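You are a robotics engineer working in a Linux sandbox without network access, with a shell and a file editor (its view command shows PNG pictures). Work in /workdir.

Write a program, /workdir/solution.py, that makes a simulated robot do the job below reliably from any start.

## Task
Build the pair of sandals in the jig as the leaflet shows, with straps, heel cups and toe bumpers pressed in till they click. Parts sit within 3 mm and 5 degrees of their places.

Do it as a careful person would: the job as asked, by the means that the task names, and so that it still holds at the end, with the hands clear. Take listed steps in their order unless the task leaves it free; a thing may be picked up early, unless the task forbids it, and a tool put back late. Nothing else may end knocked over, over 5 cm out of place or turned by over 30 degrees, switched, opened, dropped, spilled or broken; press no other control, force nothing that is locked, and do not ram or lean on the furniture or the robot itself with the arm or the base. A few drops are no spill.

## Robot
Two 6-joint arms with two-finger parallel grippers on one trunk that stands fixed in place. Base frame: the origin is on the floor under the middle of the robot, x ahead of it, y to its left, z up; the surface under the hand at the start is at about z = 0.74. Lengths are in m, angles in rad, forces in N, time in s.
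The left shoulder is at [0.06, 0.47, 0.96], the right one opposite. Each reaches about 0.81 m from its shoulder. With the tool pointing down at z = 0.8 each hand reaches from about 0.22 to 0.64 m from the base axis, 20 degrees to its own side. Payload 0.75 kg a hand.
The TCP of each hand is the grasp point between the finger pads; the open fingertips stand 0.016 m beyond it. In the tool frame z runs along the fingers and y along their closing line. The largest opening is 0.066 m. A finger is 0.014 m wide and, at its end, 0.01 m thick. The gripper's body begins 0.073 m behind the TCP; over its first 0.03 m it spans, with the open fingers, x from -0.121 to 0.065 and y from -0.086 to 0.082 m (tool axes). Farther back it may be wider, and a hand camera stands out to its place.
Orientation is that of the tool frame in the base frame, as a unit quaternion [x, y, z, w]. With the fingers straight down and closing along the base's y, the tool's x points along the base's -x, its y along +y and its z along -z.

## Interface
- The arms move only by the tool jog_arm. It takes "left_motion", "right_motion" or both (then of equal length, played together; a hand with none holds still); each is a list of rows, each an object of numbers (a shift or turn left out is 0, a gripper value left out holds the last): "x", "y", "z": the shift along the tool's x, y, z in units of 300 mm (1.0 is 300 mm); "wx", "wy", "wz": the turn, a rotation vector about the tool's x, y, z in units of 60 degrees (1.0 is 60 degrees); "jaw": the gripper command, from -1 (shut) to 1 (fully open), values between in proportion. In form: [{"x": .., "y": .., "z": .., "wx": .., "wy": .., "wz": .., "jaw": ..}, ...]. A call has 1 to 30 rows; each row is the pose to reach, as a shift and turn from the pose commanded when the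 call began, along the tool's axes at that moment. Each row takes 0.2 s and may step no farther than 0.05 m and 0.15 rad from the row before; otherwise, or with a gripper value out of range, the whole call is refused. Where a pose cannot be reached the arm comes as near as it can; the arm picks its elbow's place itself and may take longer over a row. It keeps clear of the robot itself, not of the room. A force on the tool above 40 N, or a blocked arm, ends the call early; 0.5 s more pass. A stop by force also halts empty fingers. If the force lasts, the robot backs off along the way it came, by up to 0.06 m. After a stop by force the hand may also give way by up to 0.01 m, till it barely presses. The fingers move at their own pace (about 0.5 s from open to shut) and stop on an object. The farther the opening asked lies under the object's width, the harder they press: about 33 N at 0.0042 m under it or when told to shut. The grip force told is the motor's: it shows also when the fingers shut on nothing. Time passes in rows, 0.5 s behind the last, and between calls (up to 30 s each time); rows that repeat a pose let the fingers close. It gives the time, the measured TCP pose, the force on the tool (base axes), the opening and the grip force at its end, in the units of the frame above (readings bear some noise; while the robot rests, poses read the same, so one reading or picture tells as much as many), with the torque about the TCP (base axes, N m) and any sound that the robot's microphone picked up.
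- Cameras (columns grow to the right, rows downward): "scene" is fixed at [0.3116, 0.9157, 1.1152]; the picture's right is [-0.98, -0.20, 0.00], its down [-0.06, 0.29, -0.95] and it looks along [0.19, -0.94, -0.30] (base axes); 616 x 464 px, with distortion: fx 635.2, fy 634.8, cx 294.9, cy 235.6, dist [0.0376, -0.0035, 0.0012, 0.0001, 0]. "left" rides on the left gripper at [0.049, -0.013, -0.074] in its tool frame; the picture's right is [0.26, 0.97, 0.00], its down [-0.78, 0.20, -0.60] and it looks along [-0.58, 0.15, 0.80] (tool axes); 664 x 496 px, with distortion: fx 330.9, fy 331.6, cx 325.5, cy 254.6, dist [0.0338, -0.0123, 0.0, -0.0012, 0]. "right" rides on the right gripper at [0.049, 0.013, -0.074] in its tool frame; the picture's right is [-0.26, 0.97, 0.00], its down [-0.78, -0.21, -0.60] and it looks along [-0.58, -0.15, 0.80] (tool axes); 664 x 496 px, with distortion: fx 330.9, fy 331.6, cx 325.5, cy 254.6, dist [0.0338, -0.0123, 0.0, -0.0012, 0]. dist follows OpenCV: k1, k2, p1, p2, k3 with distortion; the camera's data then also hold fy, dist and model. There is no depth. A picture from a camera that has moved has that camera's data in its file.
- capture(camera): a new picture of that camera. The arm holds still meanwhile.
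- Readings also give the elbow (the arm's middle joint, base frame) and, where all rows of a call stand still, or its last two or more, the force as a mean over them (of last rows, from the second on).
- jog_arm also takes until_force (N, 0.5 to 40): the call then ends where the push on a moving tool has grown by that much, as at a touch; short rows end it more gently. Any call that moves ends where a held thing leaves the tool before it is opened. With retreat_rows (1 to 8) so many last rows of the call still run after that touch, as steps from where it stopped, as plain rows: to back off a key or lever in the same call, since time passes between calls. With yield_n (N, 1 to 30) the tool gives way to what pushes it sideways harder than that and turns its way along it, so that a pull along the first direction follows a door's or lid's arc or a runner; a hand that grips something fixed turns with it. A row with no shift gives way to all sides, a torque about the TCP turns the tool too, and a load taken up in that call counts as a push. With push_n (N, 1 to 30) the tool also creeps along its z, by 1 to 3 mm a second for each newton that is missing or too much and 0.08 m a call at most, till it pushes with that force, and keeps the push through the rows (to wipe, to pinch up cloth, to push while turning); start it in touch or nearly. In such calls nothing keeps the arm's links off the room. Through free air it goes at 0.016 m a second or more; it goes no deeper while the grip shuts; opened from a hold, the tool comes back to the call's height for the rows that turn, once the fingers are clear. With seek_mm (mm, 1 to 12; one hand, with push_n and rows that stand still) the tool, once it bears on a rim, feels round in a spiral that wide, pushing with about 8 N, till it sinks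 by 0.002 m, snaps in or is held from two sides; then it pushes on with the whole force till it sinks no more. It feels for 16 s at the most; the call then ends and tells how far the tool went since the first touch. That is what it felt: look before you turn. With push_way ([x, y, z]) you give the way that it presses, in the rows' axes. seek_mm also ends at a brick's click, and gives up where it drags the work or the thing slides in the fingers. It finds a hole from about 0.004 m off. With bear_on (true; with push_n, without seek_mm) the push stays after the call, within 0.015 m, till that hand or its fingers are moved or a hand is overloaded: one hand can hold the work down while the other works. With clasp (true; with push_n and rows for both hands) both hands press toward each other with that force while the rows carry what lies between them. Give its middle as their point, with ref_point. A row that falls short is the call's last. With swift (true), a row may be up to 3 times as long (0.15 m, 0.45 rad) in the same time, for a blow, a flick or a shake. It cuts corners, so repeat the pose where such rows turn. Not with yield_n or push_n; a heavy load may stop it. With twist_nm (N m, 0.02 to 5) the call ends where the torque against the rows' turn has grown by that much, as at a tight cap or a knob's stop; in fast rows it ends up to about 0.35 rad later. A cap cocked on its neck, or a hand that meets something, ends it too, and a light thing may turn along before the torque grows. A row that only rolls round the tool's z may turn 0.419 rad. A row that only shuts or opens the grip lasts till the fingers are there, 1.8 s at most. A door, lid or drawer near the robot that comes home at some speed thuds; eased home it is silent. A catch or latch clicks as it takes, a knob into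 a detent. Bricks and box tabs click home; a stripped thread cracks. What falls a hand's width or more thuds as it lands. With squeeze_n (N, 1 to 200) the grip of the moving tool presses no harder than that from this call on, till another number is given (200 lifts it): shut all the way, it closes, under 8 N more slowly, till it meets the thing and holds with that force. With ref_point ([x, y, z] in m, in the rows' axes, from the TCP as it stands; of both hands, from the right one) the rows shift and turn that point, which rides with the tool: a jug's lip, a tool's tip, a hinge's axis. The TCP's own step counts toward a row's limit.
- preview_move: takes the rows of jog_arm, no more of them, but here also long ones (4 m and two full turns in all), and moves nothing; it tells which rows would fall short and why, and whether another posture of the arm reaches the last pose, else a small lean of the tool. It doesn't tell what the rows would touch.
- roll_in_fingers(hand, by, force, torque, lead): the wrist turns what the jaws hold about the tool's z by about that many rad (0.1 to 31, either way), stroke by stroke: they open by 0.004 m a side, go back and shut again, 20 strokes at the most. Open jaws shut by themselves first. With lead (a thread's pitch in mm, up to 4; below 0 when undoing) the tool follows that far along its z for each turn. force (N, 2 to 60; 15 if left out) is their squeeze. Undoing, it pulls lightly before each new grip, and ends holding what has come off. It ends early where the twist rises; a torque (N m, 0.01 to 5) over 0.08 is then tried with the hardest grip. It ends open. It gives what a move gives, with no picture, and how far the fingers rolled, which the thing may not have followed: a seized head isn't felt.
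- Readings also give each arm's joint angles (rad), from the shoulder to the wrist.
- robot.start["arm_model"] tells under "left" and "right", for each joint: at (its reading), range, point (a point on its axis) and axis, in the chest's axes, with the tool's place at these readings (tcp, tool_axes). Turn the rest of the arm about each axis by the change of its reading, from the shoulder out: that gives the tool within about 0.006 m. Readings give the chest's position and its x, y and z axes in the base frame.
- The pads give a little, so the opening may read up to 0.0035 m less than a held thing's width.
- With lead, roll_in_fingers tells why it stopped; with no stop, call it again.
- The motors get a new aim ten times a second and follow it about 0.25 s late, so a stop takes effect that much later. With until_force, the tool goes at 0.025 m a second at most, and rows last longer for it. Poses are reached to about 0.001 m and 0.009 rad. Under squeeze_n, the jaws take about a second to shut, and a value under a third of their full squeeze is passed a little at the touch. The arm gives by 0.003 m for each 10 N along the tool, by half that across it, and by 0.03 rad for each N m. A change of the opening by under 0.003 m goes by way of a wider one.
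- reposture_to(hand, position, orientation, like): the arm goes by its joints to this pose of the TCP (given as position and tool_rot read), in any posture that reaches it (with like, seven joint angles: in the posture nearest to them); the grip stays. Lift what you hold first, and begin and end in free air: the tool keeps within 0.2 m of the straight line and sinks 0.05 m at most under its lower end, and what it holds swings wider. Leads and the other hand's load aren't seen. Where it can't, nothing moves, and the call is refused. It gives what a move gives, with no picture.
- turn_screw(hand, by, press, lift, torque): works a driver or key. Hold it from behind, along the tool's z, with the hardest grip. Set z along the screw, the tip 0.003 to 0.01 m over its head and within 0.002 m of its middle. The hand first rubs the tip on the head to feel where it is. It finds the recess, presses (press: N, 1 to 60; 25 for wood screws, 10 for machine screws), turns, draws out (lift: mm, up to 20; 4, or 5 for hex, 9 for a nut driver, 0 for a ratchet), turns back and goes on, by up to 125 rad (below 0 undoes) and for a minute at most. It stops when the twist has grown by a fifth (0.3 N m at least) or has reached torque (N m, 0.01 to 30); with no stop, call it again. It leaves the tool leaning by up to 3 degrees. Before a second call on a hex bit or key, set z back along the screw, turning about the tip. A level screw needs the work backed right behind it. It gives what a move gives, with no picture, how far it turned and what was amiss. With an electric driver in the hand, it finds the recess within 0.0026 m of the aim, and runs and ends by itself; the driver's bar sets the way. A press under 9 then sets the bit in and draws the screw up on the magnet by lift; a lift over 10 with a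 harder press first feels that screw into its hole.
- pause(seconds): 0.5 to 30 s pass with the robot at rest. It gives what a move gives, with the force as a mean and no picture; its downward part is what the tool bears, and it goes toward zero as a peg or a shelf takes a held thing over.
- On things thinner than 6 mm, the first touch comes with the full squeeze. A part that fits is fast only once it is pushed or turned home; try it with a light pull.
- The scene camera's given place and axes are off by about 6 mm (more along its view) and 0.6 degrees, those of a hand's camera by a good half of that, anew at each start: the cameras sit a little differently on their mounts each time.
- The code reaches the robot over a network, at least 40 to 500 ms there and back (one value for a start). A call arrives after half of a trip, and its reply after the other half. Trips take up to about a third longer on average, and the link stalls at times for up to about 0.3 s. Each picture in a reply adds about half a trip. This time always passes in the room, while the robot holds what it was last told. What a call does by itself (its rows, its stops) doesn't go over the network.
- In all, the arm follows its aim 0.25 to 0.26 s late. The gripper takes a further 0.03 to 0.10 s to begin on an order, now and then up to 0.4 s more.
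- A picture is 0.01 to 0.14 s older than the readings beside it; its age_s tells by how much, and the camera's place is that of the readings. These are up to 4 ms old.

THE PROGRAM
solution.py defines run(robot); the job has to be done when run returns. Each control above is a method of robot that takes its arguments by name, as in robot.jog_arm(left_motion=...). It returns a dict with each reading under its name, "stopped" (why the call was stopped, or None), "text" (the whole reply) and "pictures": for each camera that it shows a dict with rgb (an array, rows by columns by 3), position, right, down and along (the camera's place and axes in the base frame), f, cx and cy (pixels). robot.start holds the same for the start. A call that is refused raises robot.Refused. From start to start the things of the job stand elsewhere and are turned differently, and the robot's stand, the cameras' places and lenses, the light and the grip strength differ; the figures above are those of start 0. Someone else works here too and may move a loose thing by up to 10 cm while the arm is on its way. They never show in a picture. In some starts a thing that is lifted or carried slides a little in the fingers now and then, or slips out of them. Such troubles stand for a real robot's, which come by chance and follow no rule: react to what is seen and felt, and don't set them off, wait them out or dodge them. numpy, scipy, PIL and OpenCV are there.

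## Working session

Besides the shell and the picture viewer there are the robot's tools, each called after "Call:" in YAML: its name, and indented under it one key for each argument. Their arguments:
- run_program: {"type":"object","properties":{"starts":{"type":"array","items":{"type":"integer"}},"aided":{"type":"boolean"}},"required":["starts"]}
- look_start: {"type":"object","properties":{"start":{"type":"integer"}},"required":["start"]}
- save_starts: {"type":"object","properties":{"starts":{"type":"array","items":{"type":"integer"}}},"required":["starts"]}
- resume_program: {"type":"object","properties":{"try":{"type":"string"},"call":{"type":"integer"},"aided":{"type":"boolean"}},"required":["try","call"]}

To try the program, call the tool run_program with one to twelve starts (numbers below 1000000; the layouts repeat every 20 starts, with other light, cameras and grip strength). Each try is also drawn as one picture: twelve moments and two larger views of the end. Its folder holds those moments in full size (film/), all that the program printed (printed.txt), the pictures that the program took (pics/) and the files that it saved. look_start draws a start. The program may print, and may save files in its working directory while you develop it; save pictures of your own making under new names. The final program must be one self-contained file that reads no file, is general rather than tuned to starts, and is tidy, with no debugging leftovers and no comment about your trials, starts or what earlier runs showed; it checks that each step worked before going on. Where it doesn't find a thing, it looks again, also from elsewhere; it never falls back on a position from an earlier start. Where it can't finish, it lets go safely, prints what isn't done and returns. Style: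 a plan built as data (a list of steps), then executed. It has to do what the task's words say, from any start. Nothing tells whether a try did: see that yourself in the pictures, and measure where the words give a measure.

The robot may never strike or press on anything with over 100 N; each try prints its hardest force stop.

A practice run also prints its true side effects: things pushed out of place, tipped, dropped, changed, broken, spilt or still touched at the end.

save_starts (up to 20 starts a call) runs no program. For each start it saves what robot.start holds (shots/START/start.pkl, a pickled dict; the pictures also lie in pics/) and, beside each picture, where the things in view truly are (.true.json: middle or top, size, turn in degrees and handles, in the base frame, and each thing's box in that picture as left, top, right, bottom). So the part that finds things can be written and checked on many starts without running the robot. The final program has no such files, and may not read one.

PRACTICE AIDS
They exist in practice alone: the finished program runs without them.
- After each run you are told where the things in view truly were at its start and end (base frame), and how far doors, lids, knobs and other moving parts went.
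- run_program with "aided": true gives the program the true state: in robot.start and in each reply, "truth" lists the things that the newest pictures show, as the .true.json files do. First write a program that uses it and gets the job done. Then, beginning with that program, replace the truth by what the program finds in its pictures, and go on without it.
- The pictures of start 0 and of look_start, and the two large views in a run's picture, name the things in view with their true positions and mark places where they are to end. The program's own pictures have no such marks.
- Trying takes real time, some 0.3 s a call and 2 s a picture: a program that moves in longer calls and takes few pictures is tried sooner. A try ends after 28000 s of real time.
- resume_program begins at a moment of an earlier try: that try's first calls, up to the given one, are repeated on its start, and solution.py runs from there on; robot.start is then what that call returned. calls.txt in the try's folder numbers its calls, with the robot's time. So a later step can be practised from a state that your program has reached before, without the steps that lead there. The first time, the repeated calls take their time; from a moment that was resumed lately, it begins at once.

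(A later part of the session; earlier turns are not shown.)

```bash
cd /workdir; cat src/d_picture.py src/e_arm.py
```

```text
# ---------------------------------------------------------------- pictures

HUES = {"red": (357, 11, 0.50, 1.1), "orange": (26, 11, 0.72, 1.1), "cork": (30, 12, 0.33, 0.74),
        "brown": (28, 12, 0.45, 0.90), "yellow": (49, 10, 0.55, 1.1), "green": (140, 27, 0.17, 0.75),
        "teal": (183, 14, 0.45, 1.1), "blue": (214, 13, 0.55, 1.1), "purple": (268, 20, 0.35, 1.1),
        "pink": (335, 15, 0.20, 0.62)}
FINGER = @finger@
Contour = namedtuple("Contour", "point pixel across colour rim doubt")


def ramp(value, zero, one):
    return np.clip((value - zero) / (one - zero), 0, 1)


def sample(image, pixels):
    pixels = pixels.astype(np.float32)
    return cv2.remap(image, pixels[..., 0], pixels[..., 1], cv2.INTER_LINEAR, borderMode=cv2.BORDER_REPLICATE)


def white_balance(rgb):
    """Gains that make the bench, the commonest nearly grey surface, grey."""
    pixels = rgb[::3, ::3].reshape(-1, 3).astype(float)
    pixels = pixels[(pixels.min(1) > 70) & (pixels.max(1) < 245)]
    gains = np.ones(3)
    for limit in (0.25, 0.12, 0.06):
        balanced = pixels * gains
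        grey = pixels[np.ptp(balanced, axis=1) < limit * balanced.max(1)]
        if len(grey) > 100:
            gains = 1 / np.median(grey / grey.mean(1, keepdims=True), 0)
    return gains


def finger_points(gap, side):
    """Corners of one finger in the tool frame: tip (2), outer edge, inner edge, knuckle (2)."""
    return (np.array(FINGER) * MM + [0, gap / 2, 0]) * [1, side, 1]


class Picture:
    def __init__(self, shot, gains):
        self.focus = np.array([shot["f"], shot.get("fy", shot["f"])])
        self.centre = np.array([shot["cx"], shot["cy"]])
        self.distortion = np.array(shot.get("dist", np.zeros(5)), float)
        self.rgb = cv2.GaussianBlur(np.float32(shot["rgb"] * gains), (0, 0), 0.6)
        self.size = np.array(self.rgb.shape[1::-1])
        self.hue, self.saturation, self.value = cv2.split(cv2.cvtColor(self.rgb, cv2.COLOR_RGB2HSV))
        light = self.rgb @ np.float32([0.3, 0.55, 0.15])
        self.channels = np.dstack([light, self.rgb[..., 0] - light, self.rgb[..., 2] - light])
        self.seen = set()
        self.unmask()

    def unmask(self):
        self.clear, self.maps = np.ones(self.hue.shape, np.float32), {}

    def project(self, points):
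        """Pixels of points in the camera's frame."""
        flat = points[..., :2] / np.maximum(points[..., 2:], 1e-3)
        flat = flat / np.maximum(1, np.linalg.norm(flat, axis=-1, keepdims=True) / 2.2)
        k1, k2, p1, p2, k3 = self.distortion
        x, y = flat[..., 0], flat[..., 1]
        r = np.minimum(x * x + y * y, 2.0)
        skew = np.stack([2 * p1 * x * y + p2 * (r + 2 * x * x), p1 * (r + 2 * y * y) + 2 * p2 * x * y], -1)
        return (flat * (1 + r * (k1 + r * (k2 + r * k3)))[..., None] + skew) * self.focus + self.centre

    def slopes(self, points):
        """How the pixels of points change with the points: n x 2 x 3."""
        out = np.zeros((len(points), 2, 3))
        out[:, 0, 0] = out[:, 1, 1] = 1
        out[:, :, 2] = -points[:, :2] / points[:, 2:]
        return out * self.focus[:, None] / points[:, 2:, None]

    def rays(self, pixels):
        flat = (np.reshape(pixels, (-1, 2)) - self.centre) / self.focus
        flat = cv2.undistortPoints(flat[:, None], np.eye(3), self.distortion)[:, 0]
        return np.c_[flat, np.ones(len(flat))]

    def mask_fingers(self, mount, gap):
        covered = np.zeros(self.clear.shape, np.uint8)
        for side in (1, -1):
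            corners = apply(inverse(mount), finger_points(gap, side))
            for chosen in ((0, 1, 2, 3), (1, 3, 4, 5)):
                ends = corners[list(chosen)]
                points = np.concatenate([np.linspace(a, b, 12) for a, b in itertools.combinations(ends, 2)])
                cv2.fillConvexPoly(covered, cv2.convexHull(np.int32(self.project(points))), 1)
        self.clear = np.float32(1 - cv2.dilate(covered, np.ones((7, 7), np.uint8)))
        self.clear[[0, 1, -2, -1]] = self.clear[:, [0, 1, -2, -1]] = 0
        self.maps = {}

    def likeness(self, colour, blur=0):
        """Per pixel, from 0 to 1, how well it matches a colour."""
        if (colour, blur) not in self.maps:
            self.maps[colour, blur] = self.blurred(self.likeness(colour), blur) if blur else self.match(colour)
        return self.maps[colour, blur]

    def blurred(self, image, blur):
        weight = cv2.GaussianBlur(self.clear, (0, 0), blur)
        return cv2.GaussianBlur(image * self.clear, (0, 0), blur) / np.maximum(weight, 0.05)

    def match(self, colour):
        if colour in HUES:
            hue, spread, least, most = HUES[colour]
            off = abs((self.hue - hue + 180) % 360 - 180)
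            return (ramp(off, 1.4 * spread, 0.8 * spread) * ramp(self.saturation, least - 0.08, least + 0.04)
                    * ramp(self.saturation, most + 0.08, most - 0.02) * ramp(self.value, 12, 30))
        grey = (self.saturation < 0.15) & (self.clear > 0) & (self.value > 70)
        bench = np.median(self.value[grey]) if grey.sum() > 500 else 150
        if colour == "black":
            tint = self.saturation - 3 / (self.value + 1)
            return ramp(self.value, 0.6 * bench, 0.4 * bench) * ramp(tint, 0.22, 0.14)
        pale = ramp(self.saturation, 0.3, 0.17) * ramp(self.value, 40, 65)
        return pale * (ramp(self.value, 0.9 * bench, min(1.3 * bench, 250)) * 0.6 + 0.4) if colour == "white" else pale

    def contour(self, body, bodies, views, spacing=4.0):
        """The edge points of a body that can be seen; views holds each body's pose in the camera's frame."""
        view = views[body]
        eye = inverse(view)[:3, 3]
        distance = max(norm(np.clip(eye, *body.box) - eye), 0.06)
        edges = body.edges(eye, min(spacing * distance / self.focus[0] / MM, 4.0))
        points = apply(view, edges.point)
        pixels = self.project(points)
        keep = np.flatnonzero((points[:, 2] > 0.02) & np.all((pixels > 3) & (pixels < self.size - 4), 1))
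        keep = keep[self.clear[pixels[keep, 1].astype(int), pixels[keep, 0].astype(int)] > 0]
        for other in bodies:
            back = inverse(views[other])
            if len(keep) and self.may_hide(other, views[other], points[keep]):
                keep = keep[~other.hides(back[:3, 3], apply(back, points[keep]))]
        slopes = self.slopes(points[keep])
        along, outward = (np.einsum("nij,nj->ni", slopes, v[keep] @ view[:3, :3].T) for v in (edges.tangent, edges.normal))
        across = unit(along[:, ::-1] * [1, -1])
        across *= np.where(np.sum(across * outward, 1) < 0, -1, 1)[:, None]
        doubt = np.hypot(0.35, edges.doubt[keep] * self.focus[0] / points[keep, 2])
        return Contour(edges.point[keep], pixels[keep], across, edges.colour[keep], edges.rim[keep], doubt)

    @staticmethod
    def may_hide(body, view, points):
        middle = apply(view, body.middle)
        along = np.clip(points @ middle / np.sum(points * points, 1), 0, 1)
        return np.linalg.norm(along[:, None] * points - middle, axis=1).min() < body.radius

    def find_edges(self, contour, reach):
        """How far (px) along its normal each contour point meets a fitting edge, and how clear that is (0: none)."""
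        count = len(contour.pixel)
        if not count:
            return np.zeros(0), np.zeros(0)
        steps = np.arange(-2 * int(reach) - 7, 2 * int(reach) + 8) / 2
        pixels = contour.pixel[:, None] + steps[:, None] * contour.across[:, None]
        profile, clear = sample(self.channels, pixels), sample(self.clear, pixels)
        own = np.zeros(clear.shape, np.float32)
        for colour in set(contour.colour):
            chosen = contour.colour == colour
            own[chosen] = sample(self.likeness(colour), pixels[chosen])

        def at(values, offset):
            return values[:, 6 + offset:values.shape[1] - 6 + offset]

        change = at(profile, -2) - at(profile, 2)
        tint = np.linalg.norm(change * np.float32([0.5, 1.3, 1.3]), axis=2)
        white, black, peg = (contour.colour[:, None] == colour for colour in ("white", "black", "peg"))
        by_light = white | black | contour.rim[:, None]
        strength = np.where(by_light, np.where(black, -1, 1) * change[..., 0], tint)
        inside, outside = (at(own, -4) + at(own, -6)) / 2, np.minimum(at(own, 4), at(own, 6))
        score = np.sqrt(np.maximum(strength, 0)) * inside * np.where(by_light, 1, 1 - np.where(peg, 0.7, 0.9) * outside)
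        score *= (at(clear, -3) > 0.99) & (at(clear, 3) > 0.99) & (strength > 7)
        peak = (strength[:, 1:-1] >= strength[:, :-2]) & (strength[:, 1:-1] > strength[:, 2:])
        places, score = steps[7:-7], score[:, 1:-1] * peak
        best = np.argmax(score * np.exp(-(places / reach) ** 2), 1)
        rows = np.arange(count)
        before, top, after = (strength[rows, best + k] for k in range(3))
        fine = 0.25 * (before - after) / np.minimum(before - 2 * top + after, -1e-3)
        return places[best] + np.clip(fine, -0.25, 0.25), ramp(score[rows, best], 0.8, 4.0)

    def agreement(self, contour, pixels, blur):
        """For many placings of a contour (m x n x 2), how far its colours lie inside it rather than outside."""
        total = np.zeros(len(pixels))
        for colour in set(contour.colour) - {"peg", "brown"}:
            chosen = contour.colour == colour
            step, at = blur * contour.across[chosen], pixels[:, chosen]
            image = self.likeness(colour, blur * 0.7)
            total += np.sum((sample(image, at - step) - sample(image, at + step)) * sample(self.clear, at), 1)
        return total


# ---------------------------------------------------------------- the arms

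DOWN = np.diag([-1.0, 1, -1])
JOINT_AXES = np.eye(3)[[2, 1, 1, 2, 1, 2]]
LINKS = np.array([[0, 0, 0], [0.06, 0, 0.3], [0, 0, 0.3], [0, 0, 0], [0, 0, 0.1997], [0, 0, 0]])
RANGES = np.array([[-3.04, -1.8, 0.5, -3.04, 0.02, -3.04], [3.04, 1.219, 3.09, 3.04, 2.19, 3.04]])
REACH = 0.599
OPEN = 0.066
MOUNTS = {"left": pose([0.049, -0.0125, -0.074], rot(np.array([-31.19, -24.01, 72.36]) * DEG)),
          "right": pose([0.049, 0.0125, -0.074], rot(np.array([-25.68, -33.41, 100.85]) * DEG))}
STIFFNESS = np.array([70.0, 250, 230, 100, 100, 14])

# The trim takes readings to true poses: joint offsets, bending under weight, shifts of base and tool, and a
# remainder that wanders as the arm moves.
TRIM_DOUBT = np.r_[[0.035] * 3, [0.05] * 3, [0.02] * 4, [0.005] * 3, [0.001] * 3, [0.005] * 3, [0.0006] * 3, [0.002] * 3]
WANDER = slice(19, 25)

# The lag takes commands to readings: a bias and a friction band for each joint, sag under weight, and a shift of
# the controller's aim.
LAG = np.r_[[0] * 6, 0.0053, 0.026, 0.03, 0.0026, 0.003, 0.006, 0.045, 0.022, 0.03, 0.06, [0] * 3]
LAG_DOUBT = np.r_[[0.002] * 6, 0.001, 0.004, 0.005, 0.0007, 0.001, 0.0015, 0.006, 0.01, 0.03, 0.03, [0.001] * 3]
STICK_SLIP = np.array([1.5, 2.4, 4.0, 2.5, 3.5, 3.5]) * 0.001
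BIAS, AIM = slice(0, 6), slice(16, 19)


Pace = namedtuple("Pace", "last growth most")
BRISK, GENTLE = Pace(0.003, 0.8, 0.032), Pace(0.0015, 0.4, 0.016)
SLOW, RISING = Pace(0.0015, 0.3, 0.005), Pace(0.004, 0.5, 0.006)


class Trouble(Exception):
    """A move or a look did not work out."""


def attitude(yaw, tilt):
    """Tool axes with the fingers leaning forward by tilt, then turned about the vertical."""
    return rz(yaw) @ ry(-tilt) @ DOWN


def length_of(delta):
    return max(norm(delta[:3]), 0.3 * norm(delta[3:]), 1e-9)


def paced(poses, pace):
    """Rows along a chain of poses. They shorten toward its end, so that the arm does not swing past it."""
    poses = poses[::-1]
    deltas = [difference(b, a) for a, b in zip(poses, poses[1:])]
    marks = np.r_[0, np.cumsum([length_of(delta) for delta in deltas])]
    rows, left = [], 0.0
    while left < marks[-1]:
        leg = np.searchsorted(marks, left, "right") - 1
        rows.append(nudged(poses[leg], deltas[leg] * (left - marks[leg]) / length_of(deltas[leg])))
        left += min(pace.most, pace.last + pace.growth * left)
    return rows[::-1]


class Hand:
    """One arm: its readings, its kinematics, and moves to true poses that allow for sag and friction."""

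    def __init__(self, robot, name):
        self.robot, self.name = robot, name
        self.side = 1 if name == "left" else -1
        self.signs = np.where(JOINT_AXES[:, 2] > 0, -self.side, 1)
        self.shoulder = np.array([0.06, 0.47 * self.side, 0.96])
        self.mount, self.trim, self.slot = MOUNTS[name], np.zeros(len(TRIM_DOUBT)), None
        self.gains, self.looked_from, self.load = None, None, None
        self.sounds = []
        self.read(robot.start)
        self.command, self.opening, self.squeeze = self.forward(self.angles)[0], OPEN, 200
        self.lag, self.lag_covariance = LAG.copy(), np.diag(LAG_DOUBT ** 2)
        self.ways, self.run = np.ones(6), np.zeros(6)

    def read(self, reply):
        self.angles = np.delete(reply[self.name + "_joint angles"], 2)
        self.gap = reply[self.name + "_finger_gap"]
        self.sounds += [sound for sound in str(reply.get("heard")).replace(",", " ").split() if sound in ("snap", "pop")]

    def forward(self, angles):
        """The tool's pose and its Jacobian."""
        place, axes, points, ways = self.shoulder, np.eye(3), [], []
        for axis, link, angle in zip(JOINT_AXES * self.signs[:, None], LINKS, angles):
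            points.append(place)
            ways.append(axes @ axis)
            axes = axes @ rot(axis * angle)
            place = place + axes @ link
        return pose(place, axes), np.hstack([np.cross(ways, place - np.array(points)), ways]).T

    def wrist(self, tool):
        return tool[:3, 3] - tool[:3, 2] * LINKS[4, 2] - self.shoulder

    def solve(self, tool):
        wrist = self.wrist(tool)
        upper, lower, crank = norm(LINKS[1]), LINKS[2, 2], np.arctan2(LINKS[1, 0], LINKS[1, 2])
        bend = np.arccos(np.clip((min(norm(wrist), REACH) ** 2 - upper ** 2 - lower ** 2) / (2 * upper * lower), -1, 1))
        waist = np.arctan2(wrist[1], wrist[0])
        lean = np.arctan2(norm(wrist[:2]), wrist[2]) - np.arctan2(lower * np.sin(bend), upper + lower * np.cos(bend))
        rest = (rz(waist) @ ry(lean + bend)).T @ tool[:3, :3]
        return self.signs * [waist, lean - crank, bend + crank, np.arctan2(rest[1, 2], rest[0, 2]),
                             np.arccos(np.clip(rest[2, 2], -1, 1)), np.arctan2(rest[2, 1], -rest[2, 0])]

    def true_pose(self, angles):
        """Where the tool truly is at these readings, and how that changes with the trim."""
        weight = -self.forward(angles)[1][2, 1:5]
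        tool, jacobian = self.forward(angles + self.trim[:6] + np.r_[0, weight * self.trim[6:10], 0])
        slopes = np.hstack([jacobian, jacobian[:, 1:5] * weight, np.eye(6)[:, :3], turned(tool[:3, :3]), np.eye(6)])
        return nudged(tool, slopes[:, 10:] @ self.trim[10:]), slopes

    @property
    def tool(self):
        return self.true_pose(self.angles)[0]

    @property
    def camera(self):
        return self.tool @ self.mount

    def reading_for(self, target, rounds=4):
        """The pose that the arm reads when the tool is truly at the target."""
        reading = target
        for _ in range(rounds):
            angles = self.solve(reading)
            reading = nudged(self.forward(angles)[0], difference(target, self.true_pose(angles)[0]))
        return reading

    def strain(self, target, reserve=0.0):
        """How far (rad) a true pose lies beyond the arm's easy range, with a reserve for the shoulder."""
        reading = self.reading_for(target, 2)
        angles, margins = self.solve(reading), np.array([0.1, reserve, 0.16, 0.15, 0.15, 0.15])
        beyond = np.maximum(RANGES[0] + margins - angles, angles + margins - RANGES[1])
        return max(0, beyond.max()) + 10 * max(0, norm(self.wrist(reading)) - REACH)

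    def lag_slopes(self, angles, friction=1.0):
        weight = -self.forward(angles)[1][2, 1:5]
        drag = friction * self.ways * np.r_[1, np.maximum(weight[:2], 0.2), 1, 1, 1]
        return np.hstack([np.eye(6), -np.diag(drag), np.eye(6)[:, 1:5] * weight])

    def command_for(self, angles, push=0.0, friction=1.0):
        """The command that draws the joints to these readings, there to bear down with push (N)."""
        lag = self.lag_slopes(angles, friction) @ self.lag[:AIM.start]
        aim = angles - lag - push * self.forward(angles)[1][2] / STIFFNESS
        command = shifted(self.forward(np.clip(aim, *RANGES))[0], -self.lag[AIM])
        return self.forward(np.clip(self.solve(command), *RANGES))[0]

    def doubt_lag(self, bias, aim):
        self.lag_covariance[BIAS, BIAS] += bias ** 2 * np.eye(6)
        self.lag_covariance[AIM, AIM] += aim ** 2 * np.eye(3)

    def learn_lag(self):
        """Learns from the joints that ran freely at the end of a move."""
        aim, ran = self.solve(shifted(self.command, self.lag[AIM])), self.run > 0.0025
        slopes = np.hstack([self.lag_slopes(self.angles), np.linalg.pinv(self.forward(aim)[1])[:, :3]])[ran]
        miss = (self.angles - aim)[ran] - slopes[:, :AIM.start] @ self.lag[:AIM.start]
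        noise = np.diag(STICK_SLIP[ran] ** 2)
        surprise = miss @ np.linalg.solve(slopes @ self.lag_covariance @ slopes.T + noise, miss) > 18
        self.doubt_lag(0.001 * surprise, 0.004 * surprise)
        gain = self.lag_covariance @ slopes.T @ np.linalg.inv(slopes @ self.lag_covariance @ slopes.T + noise)
        self.lag += gain @ miss
        self.lag_covariance -= gain @ slopes @ self.lag_covariance
        self.doubt_lag(0, 0.001 * surprise)

    def send(self, rows, openings=()):
        """Plays commanded poses as rows, the first of them with openings of their own. Tells whether all ran."""
        openings = [*openings, *[self.opening] * len(rows)]
        for first in range(0, len(rows), 30):
            motion = []
            for row, opening in zip(rows[first:first + 30], openings[first:]):
                step = inverse(self.command) @ row
                values = np.r_[step[:3, 3] / 0.3, rotvec(step[:3, :3]) / (60 * DEG), 2 * opening / OPEN - 1]
                motion.append(dict(zip(("x", "y", "z", "wx", "wy", "wz", "jaw"), map(float, values))))
            reply = self.robot.jog_arm(**{self.name + "_motion": motion}, squeeze_n=self.squeeze)
            self.read(reply)
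            self.command = rows[first + len(motion) - 1]
            if reply["stopped"] or "out of reach" in reply["text"]:
                self.command = self.forward(self.angles)[0]
                self.doubt_lag(0.002, 0.002)
                return False
        return True

    def commands_along(self, track, push=0.0):
        """The commands that take the joints through a list of readings, taking up the slack where one turns back."""
        commands, before = [], self.angles
        for angles in track:
            turning = (angles - before) * self.ways < -0.0005
            self.ways = np.where(turning, -self.ways, self.ways)
            if turning.any():
                commands.append(self.command_for(before))
            onward = np.maximum((angles - before) * self.ways, 0)
            self.run, before = np.where(turning, 0, self.run) + onward, before + onward * self.ways
            commands.append(self.command_for(angles, push * (angles is track[-1])))
        self.doubt_lag(0.0002 + 0.002 * abs(track[-1] - self.angles).max(), 0.0002)
        return commands

    def follow(self, track, pace, push=None):
        """Takes the joints through a list of readings. With a push (N), the tool may end in touch."""
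        done = self.send(paced([self.command, *self.commands_along(track, push or 0.0)], pace))
        if done and push is None:
            self.learn_lag()
        else:
            self.run = np.zeros(6)
        return done

    def release(self, opening, rise):
        """Eases off, opens the fingers and rises, all in one go, so that the hand neither jumps nor lingers."""
        eased = self.command_for(self.angles, friction=0.0)
        easing = paced([self.command, eased], SLOW) + [eased]
        away = self.commands_along(self.track_to(self.reading_for(shifted(self.tool, UP * rise))))
        before, self.opening = self.opening, min(opening, OPEN)
        self.send(easing + [eased] * 2 + paced([eased, *away], RISING), [before] * len(easing))
        self.run = np.zeros(6)

    def track_to(self, reading):
        """Readings along the straight way to a pose."""
        delta = difference(self.forward(self.angles)[0], reading)
        count = int(length_of(delta) / 0.015) + 1
        return [self.solve(nudged(reading, delta * left / count)) for left in range(count)[::-1]]

    def move(self, target, pace=BRISK, push=None):
        return self.follow(self.track_to(self.reading_for(target)), pace, push)

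    def approach(self, target, pace=GENTLE, back=0.004):
        """Goes to a true pose so that each joint ends running the way it will run when the tool goes on down."""
        reading = self.reading_for(target)
        goal = self.solve(reading)
        descent = goal - self.solve(shifted(reading, UP * back))
        before = goal - np.where(descent < 0, -1, 1) * np.clip(abs(descent), back, 3 * back)
        return self.follow(self.track_to(self.forward(before)[0]) + [goal], pace)

    def set_fingers(self, opening):
        self.opening = min(opening, OPEN)
        self.send([self.command] * 3)

    def start_from(self, target):
        """Goes to a pose by the joints, so that the commanded pose is known exactly."""
        self.read(self.robot.reposture_to(hand=self.name, position=target[:3, 3].tolist(),
                                          orientation=Rotation.from_matrix(target[:3, :3]).as_quat().tolist()))
        self.command = target
```

```bash
cd /workdir; cat src/f_world.py
```

```text
# ---------------------------------------------------------------- what is known of the bench

Fit = namedtuple("Fit", "view information pull quality count extra")
BENCH = (0.24, 0.66, -0.62, 0.52)


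def spread(shift, turn):
    """A covariance from standard deviations in mm and degrees."""
    return np.diag(np.r_[np.array(shift) * MM, np.array(turn) * DEG] ** 2)


def lever(arm):
    """Takes a nudge about one point to the same nudge about a point that lies at arm from it."""
    out = np.eye(6)
    out[:3, 3:] = -np.cross(np.eye(3), arm)
    return out


NOTHING = np.zeros((6, 6))
FIT_ERROR = spread([0.12, 0.12, 0.25], [0.12, 0.12, 0.08])
FOUND = spread([8, 8, 0.05], [0.02, 0.02, 8])
LOOSE = spread([1, 1, 0], [0, 0, 1])
HELD = spread([0.15, 0.05, 0.15], [0.15, 0.4, 0.15])
SLID = spread([3.5, 0.4, 3.5], [1.5, 8, 1.5])
SEATED = spread([0.3, 0.3, 0.1], [0.1, 0.1, 0.4])
CROOKED = spread([4, 4, 5], [9, 9, 6])
GOOD = 0.45


def coarse_search(picture, contour, view, covariance, random):
    """The likeliest placing of a contour among those that the covariance allows, by the colours alone."""
    contour = Contour(*(column[::len(contour.pixel) // 110 + 1] for column in contour))
    arms = contour.point @ view[:3, :3].T
    weight = np.linalg.inv(covariance)
    mean, scatter = np.zeros(6), covariance * 1.7
    for _ in range(7):
        deltas = np.vstack([mean, random.multivariate_normal(mean, scatter, 240, method="eigh")])
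        turns = Rotation.from_rotvec(deltas[:, 3:]).as_matrix()
        pixels = picture.project(arms @ turns.transpose(0, 2, 1) + (view[:3, 3] + deltas[:, :3])[:, None])
        width = np.sqrt(np.mean(np.sum((pixels - pixels[0]) * contour.across, 2) ** 2))
        blur = next(b for b in (2, 4, 8, 14) if width < 3 * b or b == 14)
        scores = picture.agreement(contour, pixels, blur) / len(arms) - 0.002 * np.sum(deltas @ weight * deltas, 1)
        best = deltas[np.argsort(-scores)[:20]]
        mean, scatter = best[:10].mean(0), np.cov(best.T) * 1.2 + scatter * 0.1
        if width < 2.5:
            break
    return nudged(view, mean)


def edge_slopes(picture, contour, view):
    """How far each contour point moves along its normal (px) for a nudge of the view."""
    arms = contour.point @ view[:3, :3].T
    along = np.einsum("ni,nij->nj", contour.across, picture.slopes(arms + view[:3, 3]))
    return np.c_[along, np.cross(arms, along)]


def fit_edges(picture, outline, expected, covariance, view):
    """Draws a view onto the picture's edges. outline(view) gives the contour."""
    weight = np.linalg.inv(covariance)
    for reach in (7, 4, 3):
        contour = outline(view)
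        if len(contour.pixel) < 10:
            return None
        offsets, clarity = picture.find_edges(contour, reach)
        slopes, start, step = edge_slopes(picture, contour, view), difference(view, expected), np.zeros(6)
        for scale in (reach / 2, reach / 3, reach / 4):
            misses = offsets - slopes @ step
            weights = clarity / (contour.doubt ** 2 + 0.3) / (1 + (misses / np.hypot(scale, contour.doubt / 2)) ** 2) ** 2
            information = slopes.T @ (slopes * weights[:, None]) / 3
            pull = slopes.T @ (weights * offsets) / 3 + information @ start
            step = np.linalg.solve(information + weight, pull) - start
        view = nudged(expected, start + step)
    hits = np.minimum(2 * clarity, 1) * np.exp(-0.5 * (offsets - slopes @ step) ** 2 / (0.6 + contour.doubt ** 2))
    return Fit(view, information, pull, float(hits.mean()), float(hits.sum()), NOTHING)


def calibrate_mount(hand, pictures):
    """Places the hand's camera by the edges of the open fingers."""
    covariance = spread([3, 3, 4], [0.25] * 3)
    views = []
    for picture in pictures:
        def outline(view):
            points, ways = [], []
            for side in (1, -1):
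                front, back, outer, inner = finger_points(hand.gap, side)[:4]
                for a, b, shares in ((outer, front, (0.5, 0.97, 14)), (front, back, (0.25, 0.75, 5)), (back, inner, (0.04, 0.6, 14))):
                    points.append(a + np.linspace(*shares)[:, None] * (b - a))
                    ways.append(np.tile((a - b) * side * 0.01, (shares[2], 1)))
            points = np.vstack(points)
            pixels = picture.project(apply(view, points))
            across = unit(picture.project(apply(view, points + np.vstack(ways))) - pixels)[:, ::-1] * [1, -1]
            count = len(points)
            return Contour(points, pixels, across, np.full(count, "black", object), np.zeros(count, bool), np.full(count, 0.3))

        expected = inverse(MOUNTS[hand.name])
        picture.unmask()
        start = coarse_search(picture, outline(expected), expected, covariance, np.random.default_rng(0))
        fit = fit_edges(picture, outline, expected, covariance, start)
        views.append((fit.quality, difference(fit.view, expected)))
    best = max(quality for quality, _ in views)
    if best > 0.6:
        hand.mount = inverse(nudged(expected, np.mean([delta for quality, delta in views if quality > 0.9 * best], 0)))
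    return best > 0.6


class World:
    """A Kalman filter over the arms' trims and the poses of all things, fed by the hands' pictures."""

    def __init__(self, robot):
        self.robot = robot
        self.hands = {1: Hand(robot, "left"), -1: Hand(robot, "right")}
        self.jig, self.rack = Body("jig", 0, jig_prisms()), Body("rack", 0, rack_prisms())
        self.parts = {(kind, side): Body(kind, side, part_prisms(kind, side)) for kind in COLOURS for side in (1, -1)}
        self.bodies = [self.jig, self.rack, *self.parts.values()]
        size = 0
        for thing in (*self.hands.values(), *self.bodies):
            length = len(TRIM_DOUBT) if isinstance(thing, Hand) else 6
            thing.slot, size = slice(size, size + length), size + length
        self.covariance = np.zeros((size, size))
        for hand in self.hands.values():
            self.covariance[hand.slot, hand.slot] = np.diag(TRIM_DOUBT ** 2)
        self.random = np.random.default_rng(0)

    def place(self, thing):
        """The pose of a body or of a hand's tool in the base frame."""
        if thing is None:
            return np.eye(4)
        return thing.tool if isinstance(thing, Hand) else self.place(thing.parent) @ thing.pose

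    def put(self, body, parent, relative, covariance):
        body.parent, body.pose = parent, relative
        self.covariance[body.slot], self.covariance[:, body.slot] = 0, 0
        self.loosen(body, covariance)

    def hand_over(self, body, parent, covariance):
        self.put(body, parent, inverse(self.place(parent)) @ self.place(body), covariance)

    def loosen(self, body, covariance):
        self.covariance[body.slot, body.slot] += covariance

    def known(self):
        return [body for body in self.bodies if body.pose is not None]

    def slopes(self, hand, body):
        """How the body's pose in the camera's frame changes with the state."""
        out = np.zeros((6, len(self.covariance)))
        origin, thing = self.place(body)[:3, 3], body
        while isinstance(thing, Body):
            out[:, thing.slot] = lever(origin - self.place(thing)[:3, 3]) @ turned(self.place(thing.parent)[:3, :3])
            thing = thing.parent
        for arm, sign in ((thing, 1), (hand, -1)):
            if arm is not None:
                tool, slopes = arm.true_pose(arm.angles)
                out[:, arm.slot] += sign * lever(origin - tool[:3, 3]) @ slopes
        return turned(hand.camera[:3, :3].T) @ out

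    def update(self, slopes, information, pull):
        shared = self.covariance @ slopes.T
        gain = shared @ np.linalg.inv(np.eye(len(pull)) + information @ slopes @ shared)
        change = gain @ pull
        self.covariance -= gain @ information @ shared.T
        self.covariance = (self.covariance + self.covariance.T) / 2
        for hand in self.hands.values():
            hand.trim += change[hand.slot]
        for body in self.known():
            body.pose = nudged(body.pose, change[body.slot])

    def fit(self, picture, hand, body, extra):
        """Fits a body, if it is in view. An extra covariance of its pose is drawn on only for a clearly better fit."""
        back = inverse(hand.camera)
        views = {other: back @ self.place(other) for other in self.known()}
        expected, slopes = views[body], self.slopes(hand, body)

        def outline(view):
            moved = view @ inverse(expected)
            along = [body] + [other for other in views if body.parent is None or other.parent is body]
            return picture.contour(body, list(views), {**views, **{other: moved @ views[other] for other in along}})

        contour = outline(expected)
        if len(contour.pixel) < 14:
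            return None
        moves, fits = edge_slopes(picture, contour, expected), []
        for added in [NOTHING] + [extra] * bool(extra.any()):
            covariance = slopes @ self.covariance @ slopes.T + slopes[:, body.slot] @ added @ slopes[:, body.slot].T + FIT_ERROR
            scatter = np.sqrt(np.percentile(np.sum(moves @ covariance * moves, 1), 90))
            starts = [fit.view for fit in fits[-1:]] or [expected] * int(scatter < 5)
            if scatter > 2.5:
                starts.append(coarse_search(picture, contour, expected, covariance, self.random))
            for start in starts:
                fit = fit_edges(picture, outline, expected, covariance, start)
                if fit:
                    fits.append(fit._replace(extra=added))
        return max(fits, key=lambda fit: fit.quality - 0.1 * fit.extra.any(), default=None)

    def accept(self, hand, body, fit):
        damping = np.linalg.inv(np.eye(6) + fit.information @ FIT_ERROR)
        self.loosen(body, fit.extra)
        self.update(self.slopes(hand, body), damping @ fit.information, damping @ fit.pull)

    def track(self, picture, hand, body, extra=NOTHING):
        """Feeds the filter with a body's place in a picture. Tells whether it was seen."""
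        fit = self.fit(picture, hand, body, extra)
        body.quality = fit.quality if fit else None
        if fit and fit.quality > GOOD - 0.1 * (body.kind == "shank") and fit.count > 12:
            self.accept(hand, body, fit)
            picture.seen.add(body)
        return body in picture.seen

    def snap(self, hand):
        shot = self.robot.capture(camera=hand.name)["pictures"][hand.name]
        if hand.gains is None:
            hand.gains = white_balance(shot["rgb"])
        picture = Picture(shot, hand.gains)
        picture.mask_fingers(hand.mount, hand.gap)
        moved = 1 if hand.looked_from is None else norm(difference(hand.tool, hand.looked_from) * [1, 1, 1, 0.2, 0.2, 0.2])
        kept, hand.looked_from = 0.75 * np.exp(-moved / 0.1), hand.tool
        rows = np.arange(len(self.covariance))[hand.slot][WANDER]
        hand.trim[WANDER] *= kept
        self.covariance[rows] *= kept
        self.covariance[:, rows] *= kept
        self.covariance[rows, rows] += (1 - kept ** 2) * TRIM_DOUBT[WANDER] ** 2
        return picture

    def look(self, hand, subject=None, extra=FOUND, distance=0.2):
        """Takes a picture and fits the things near the tool; the subject may be off by an extra covariance."""
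        picture = self.snap(hand)
        tip = hand.tool[:3, 3]
        for body in self.known():
            place = self.place(body)
            near = norm(np.clip(apply(inverse(place), tip), *body.box) - apply(inverse(place), tip)) < distance
            if body.parent is None and body.side:
                self.loosen(body, LOOSE)
            if near and body is not subject and not isinstance(body.parent, Hand):
                self.track(picture, hand, body)
        if subject is not None and subject.pose is not None:
            self.track(picture, hand, subject, extra)
        if hand.load is not None:
            self.loosen(hand.load, HELD)
            self.track(picture, hand, hand.load, SLID)
        return picture

    def candidates(self, picture, hand, body, area, face, ground):
        """Poses in an area at which the body, resting on a face, matches the colours best."""
        cell, eye = body.cell, hand.camera[:3, 3]
        solid = body.solid @ face.T
        height = 0.6 * np.ptp(solid[:, 2])
        solid = solid - [*(face @ body.middle)[:2], solid[:, 2].min() + height]
        xs, ys = np.meshgrid(np.arange(*area[:2], cell), np.arange(*area[2:], cell))
        points = np.dstack([xs, ys, ground(np.dstack([xs, ys])) + height])
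        seen = apply(inverse(hand.camera), points)
        like = sample(picture.likeness(body.prisms[0].colour) * picture.clear, picture.project(seen)) * (seen[..., 2] > 0.03)
        twin = self.parts.get((body.kind, -body.side))
        if twin is not None and twin.pose is not None:
            back = inverse(self.place(twin))
            like[twin.hides(apply(back, eye), apply(back, 2 * points.reshape(-1, 3) - eye)).reshape(xs.shape)] = 0
        sight = points.reshape(-1, 3)[np.argmax(cv2.GaussianBlur(like, (0, 0), body.radius / cell / 2))] - eye
        half, found = int(1.5 * body.radius / cell) + 5, []
        for turn in np.arange(-40, 41, 10) if body is self.jig else np.arange(0, 360, 12):
            spots = solid @ rz(turn * DEG).T
            cells = np.rint((spots - spots[:, 2:] * sight / sight[2])[:, :2] / cell).astype(int) + half
            inside = np.zeros((2 * half + 1,) * 2, np.float32)
            inside[tuple(np.clip(cells, 0, 2 * half).T[::-1])] = 1
            ring = cv2.dilate(inside, np.ones((7, 7))) - inside
            scores = cv2.filter2D(like, -1, inside / inside.sum() - 0.8 * ring / ring.sum(), borderType=cv2.BORDER_CONSTANT)
            for _ in range(2):
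                at = np.unravel_index(np.argmax(scores), scores.shape)
                found.append((scores[at], *(points[at] - UP * height), turn * DEG))
                scores[np.hypot(xs - xs[at], ys - ys[at]) < 0.03] = 0
        chosen = []
        for score, *spot, turn in sorted(found, reverse=True):
            new = all(norm(spot - other) > 0.015 or np.cos(turn - angle) < 0.8 for other, angle in chosen)
            if new and score > max(0.15, 0.7 * max(found)[0]):
                chosen.append((np.array(spot), turn))
        return [body.resting(spot, rz(turn) @ face) for spot, turn in chosen[:5]]

    def search(self, picture, hand, body, area, hints=()):
        """Seeks a thing in an area (x from, x to, y from, y to). With hints at its pose, it may have fallen anyhow."""
        self.put(body, None, None, NOTHING)
        ground, doubt = Relief(self).ground, FOUND * (25 if body is self.jig else 1)
        twin, trials = self.parts.get((body.kind, -body.side)), []
        faces = [UPRIGHT] + TOPPLED.get(body.kind, []) * bool(hints)
        guesses = [guess for face in faces for guess in self.candidates(picture, hand, body, area, face, ground)]
        for guess in [*guesses, *hints]:
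            self.put(body, None, guess, doubt)
            fit = self.fit(picture, hand, body, CROOKED * bool(hints))
            if fit and fit.quality > GOOD and fit.count > (100 if body.radius > 0.05 else 14):
                middle = apply(hand.camera @ fit.view, body.middle)
                if twin is None or twin.pose is None or norm(apply(self.place(twin), twin.middle) - middle) > 0.012:
                    trials.append((fit.count * (fit.quality - 0.1 * fit.extra.any()) ** 2, fit, guess))
        if not trials:
            self.put(body, None, None, NOTHING)
            return False
        _, fit, guess = max(trials, key=lambda trial: trial[0])
        self.put(body, None, guess, doubt)
        self.accept(hand, body, fit)
        body.quality = fit.quality
        picture.seen.add(body)
        return True
```

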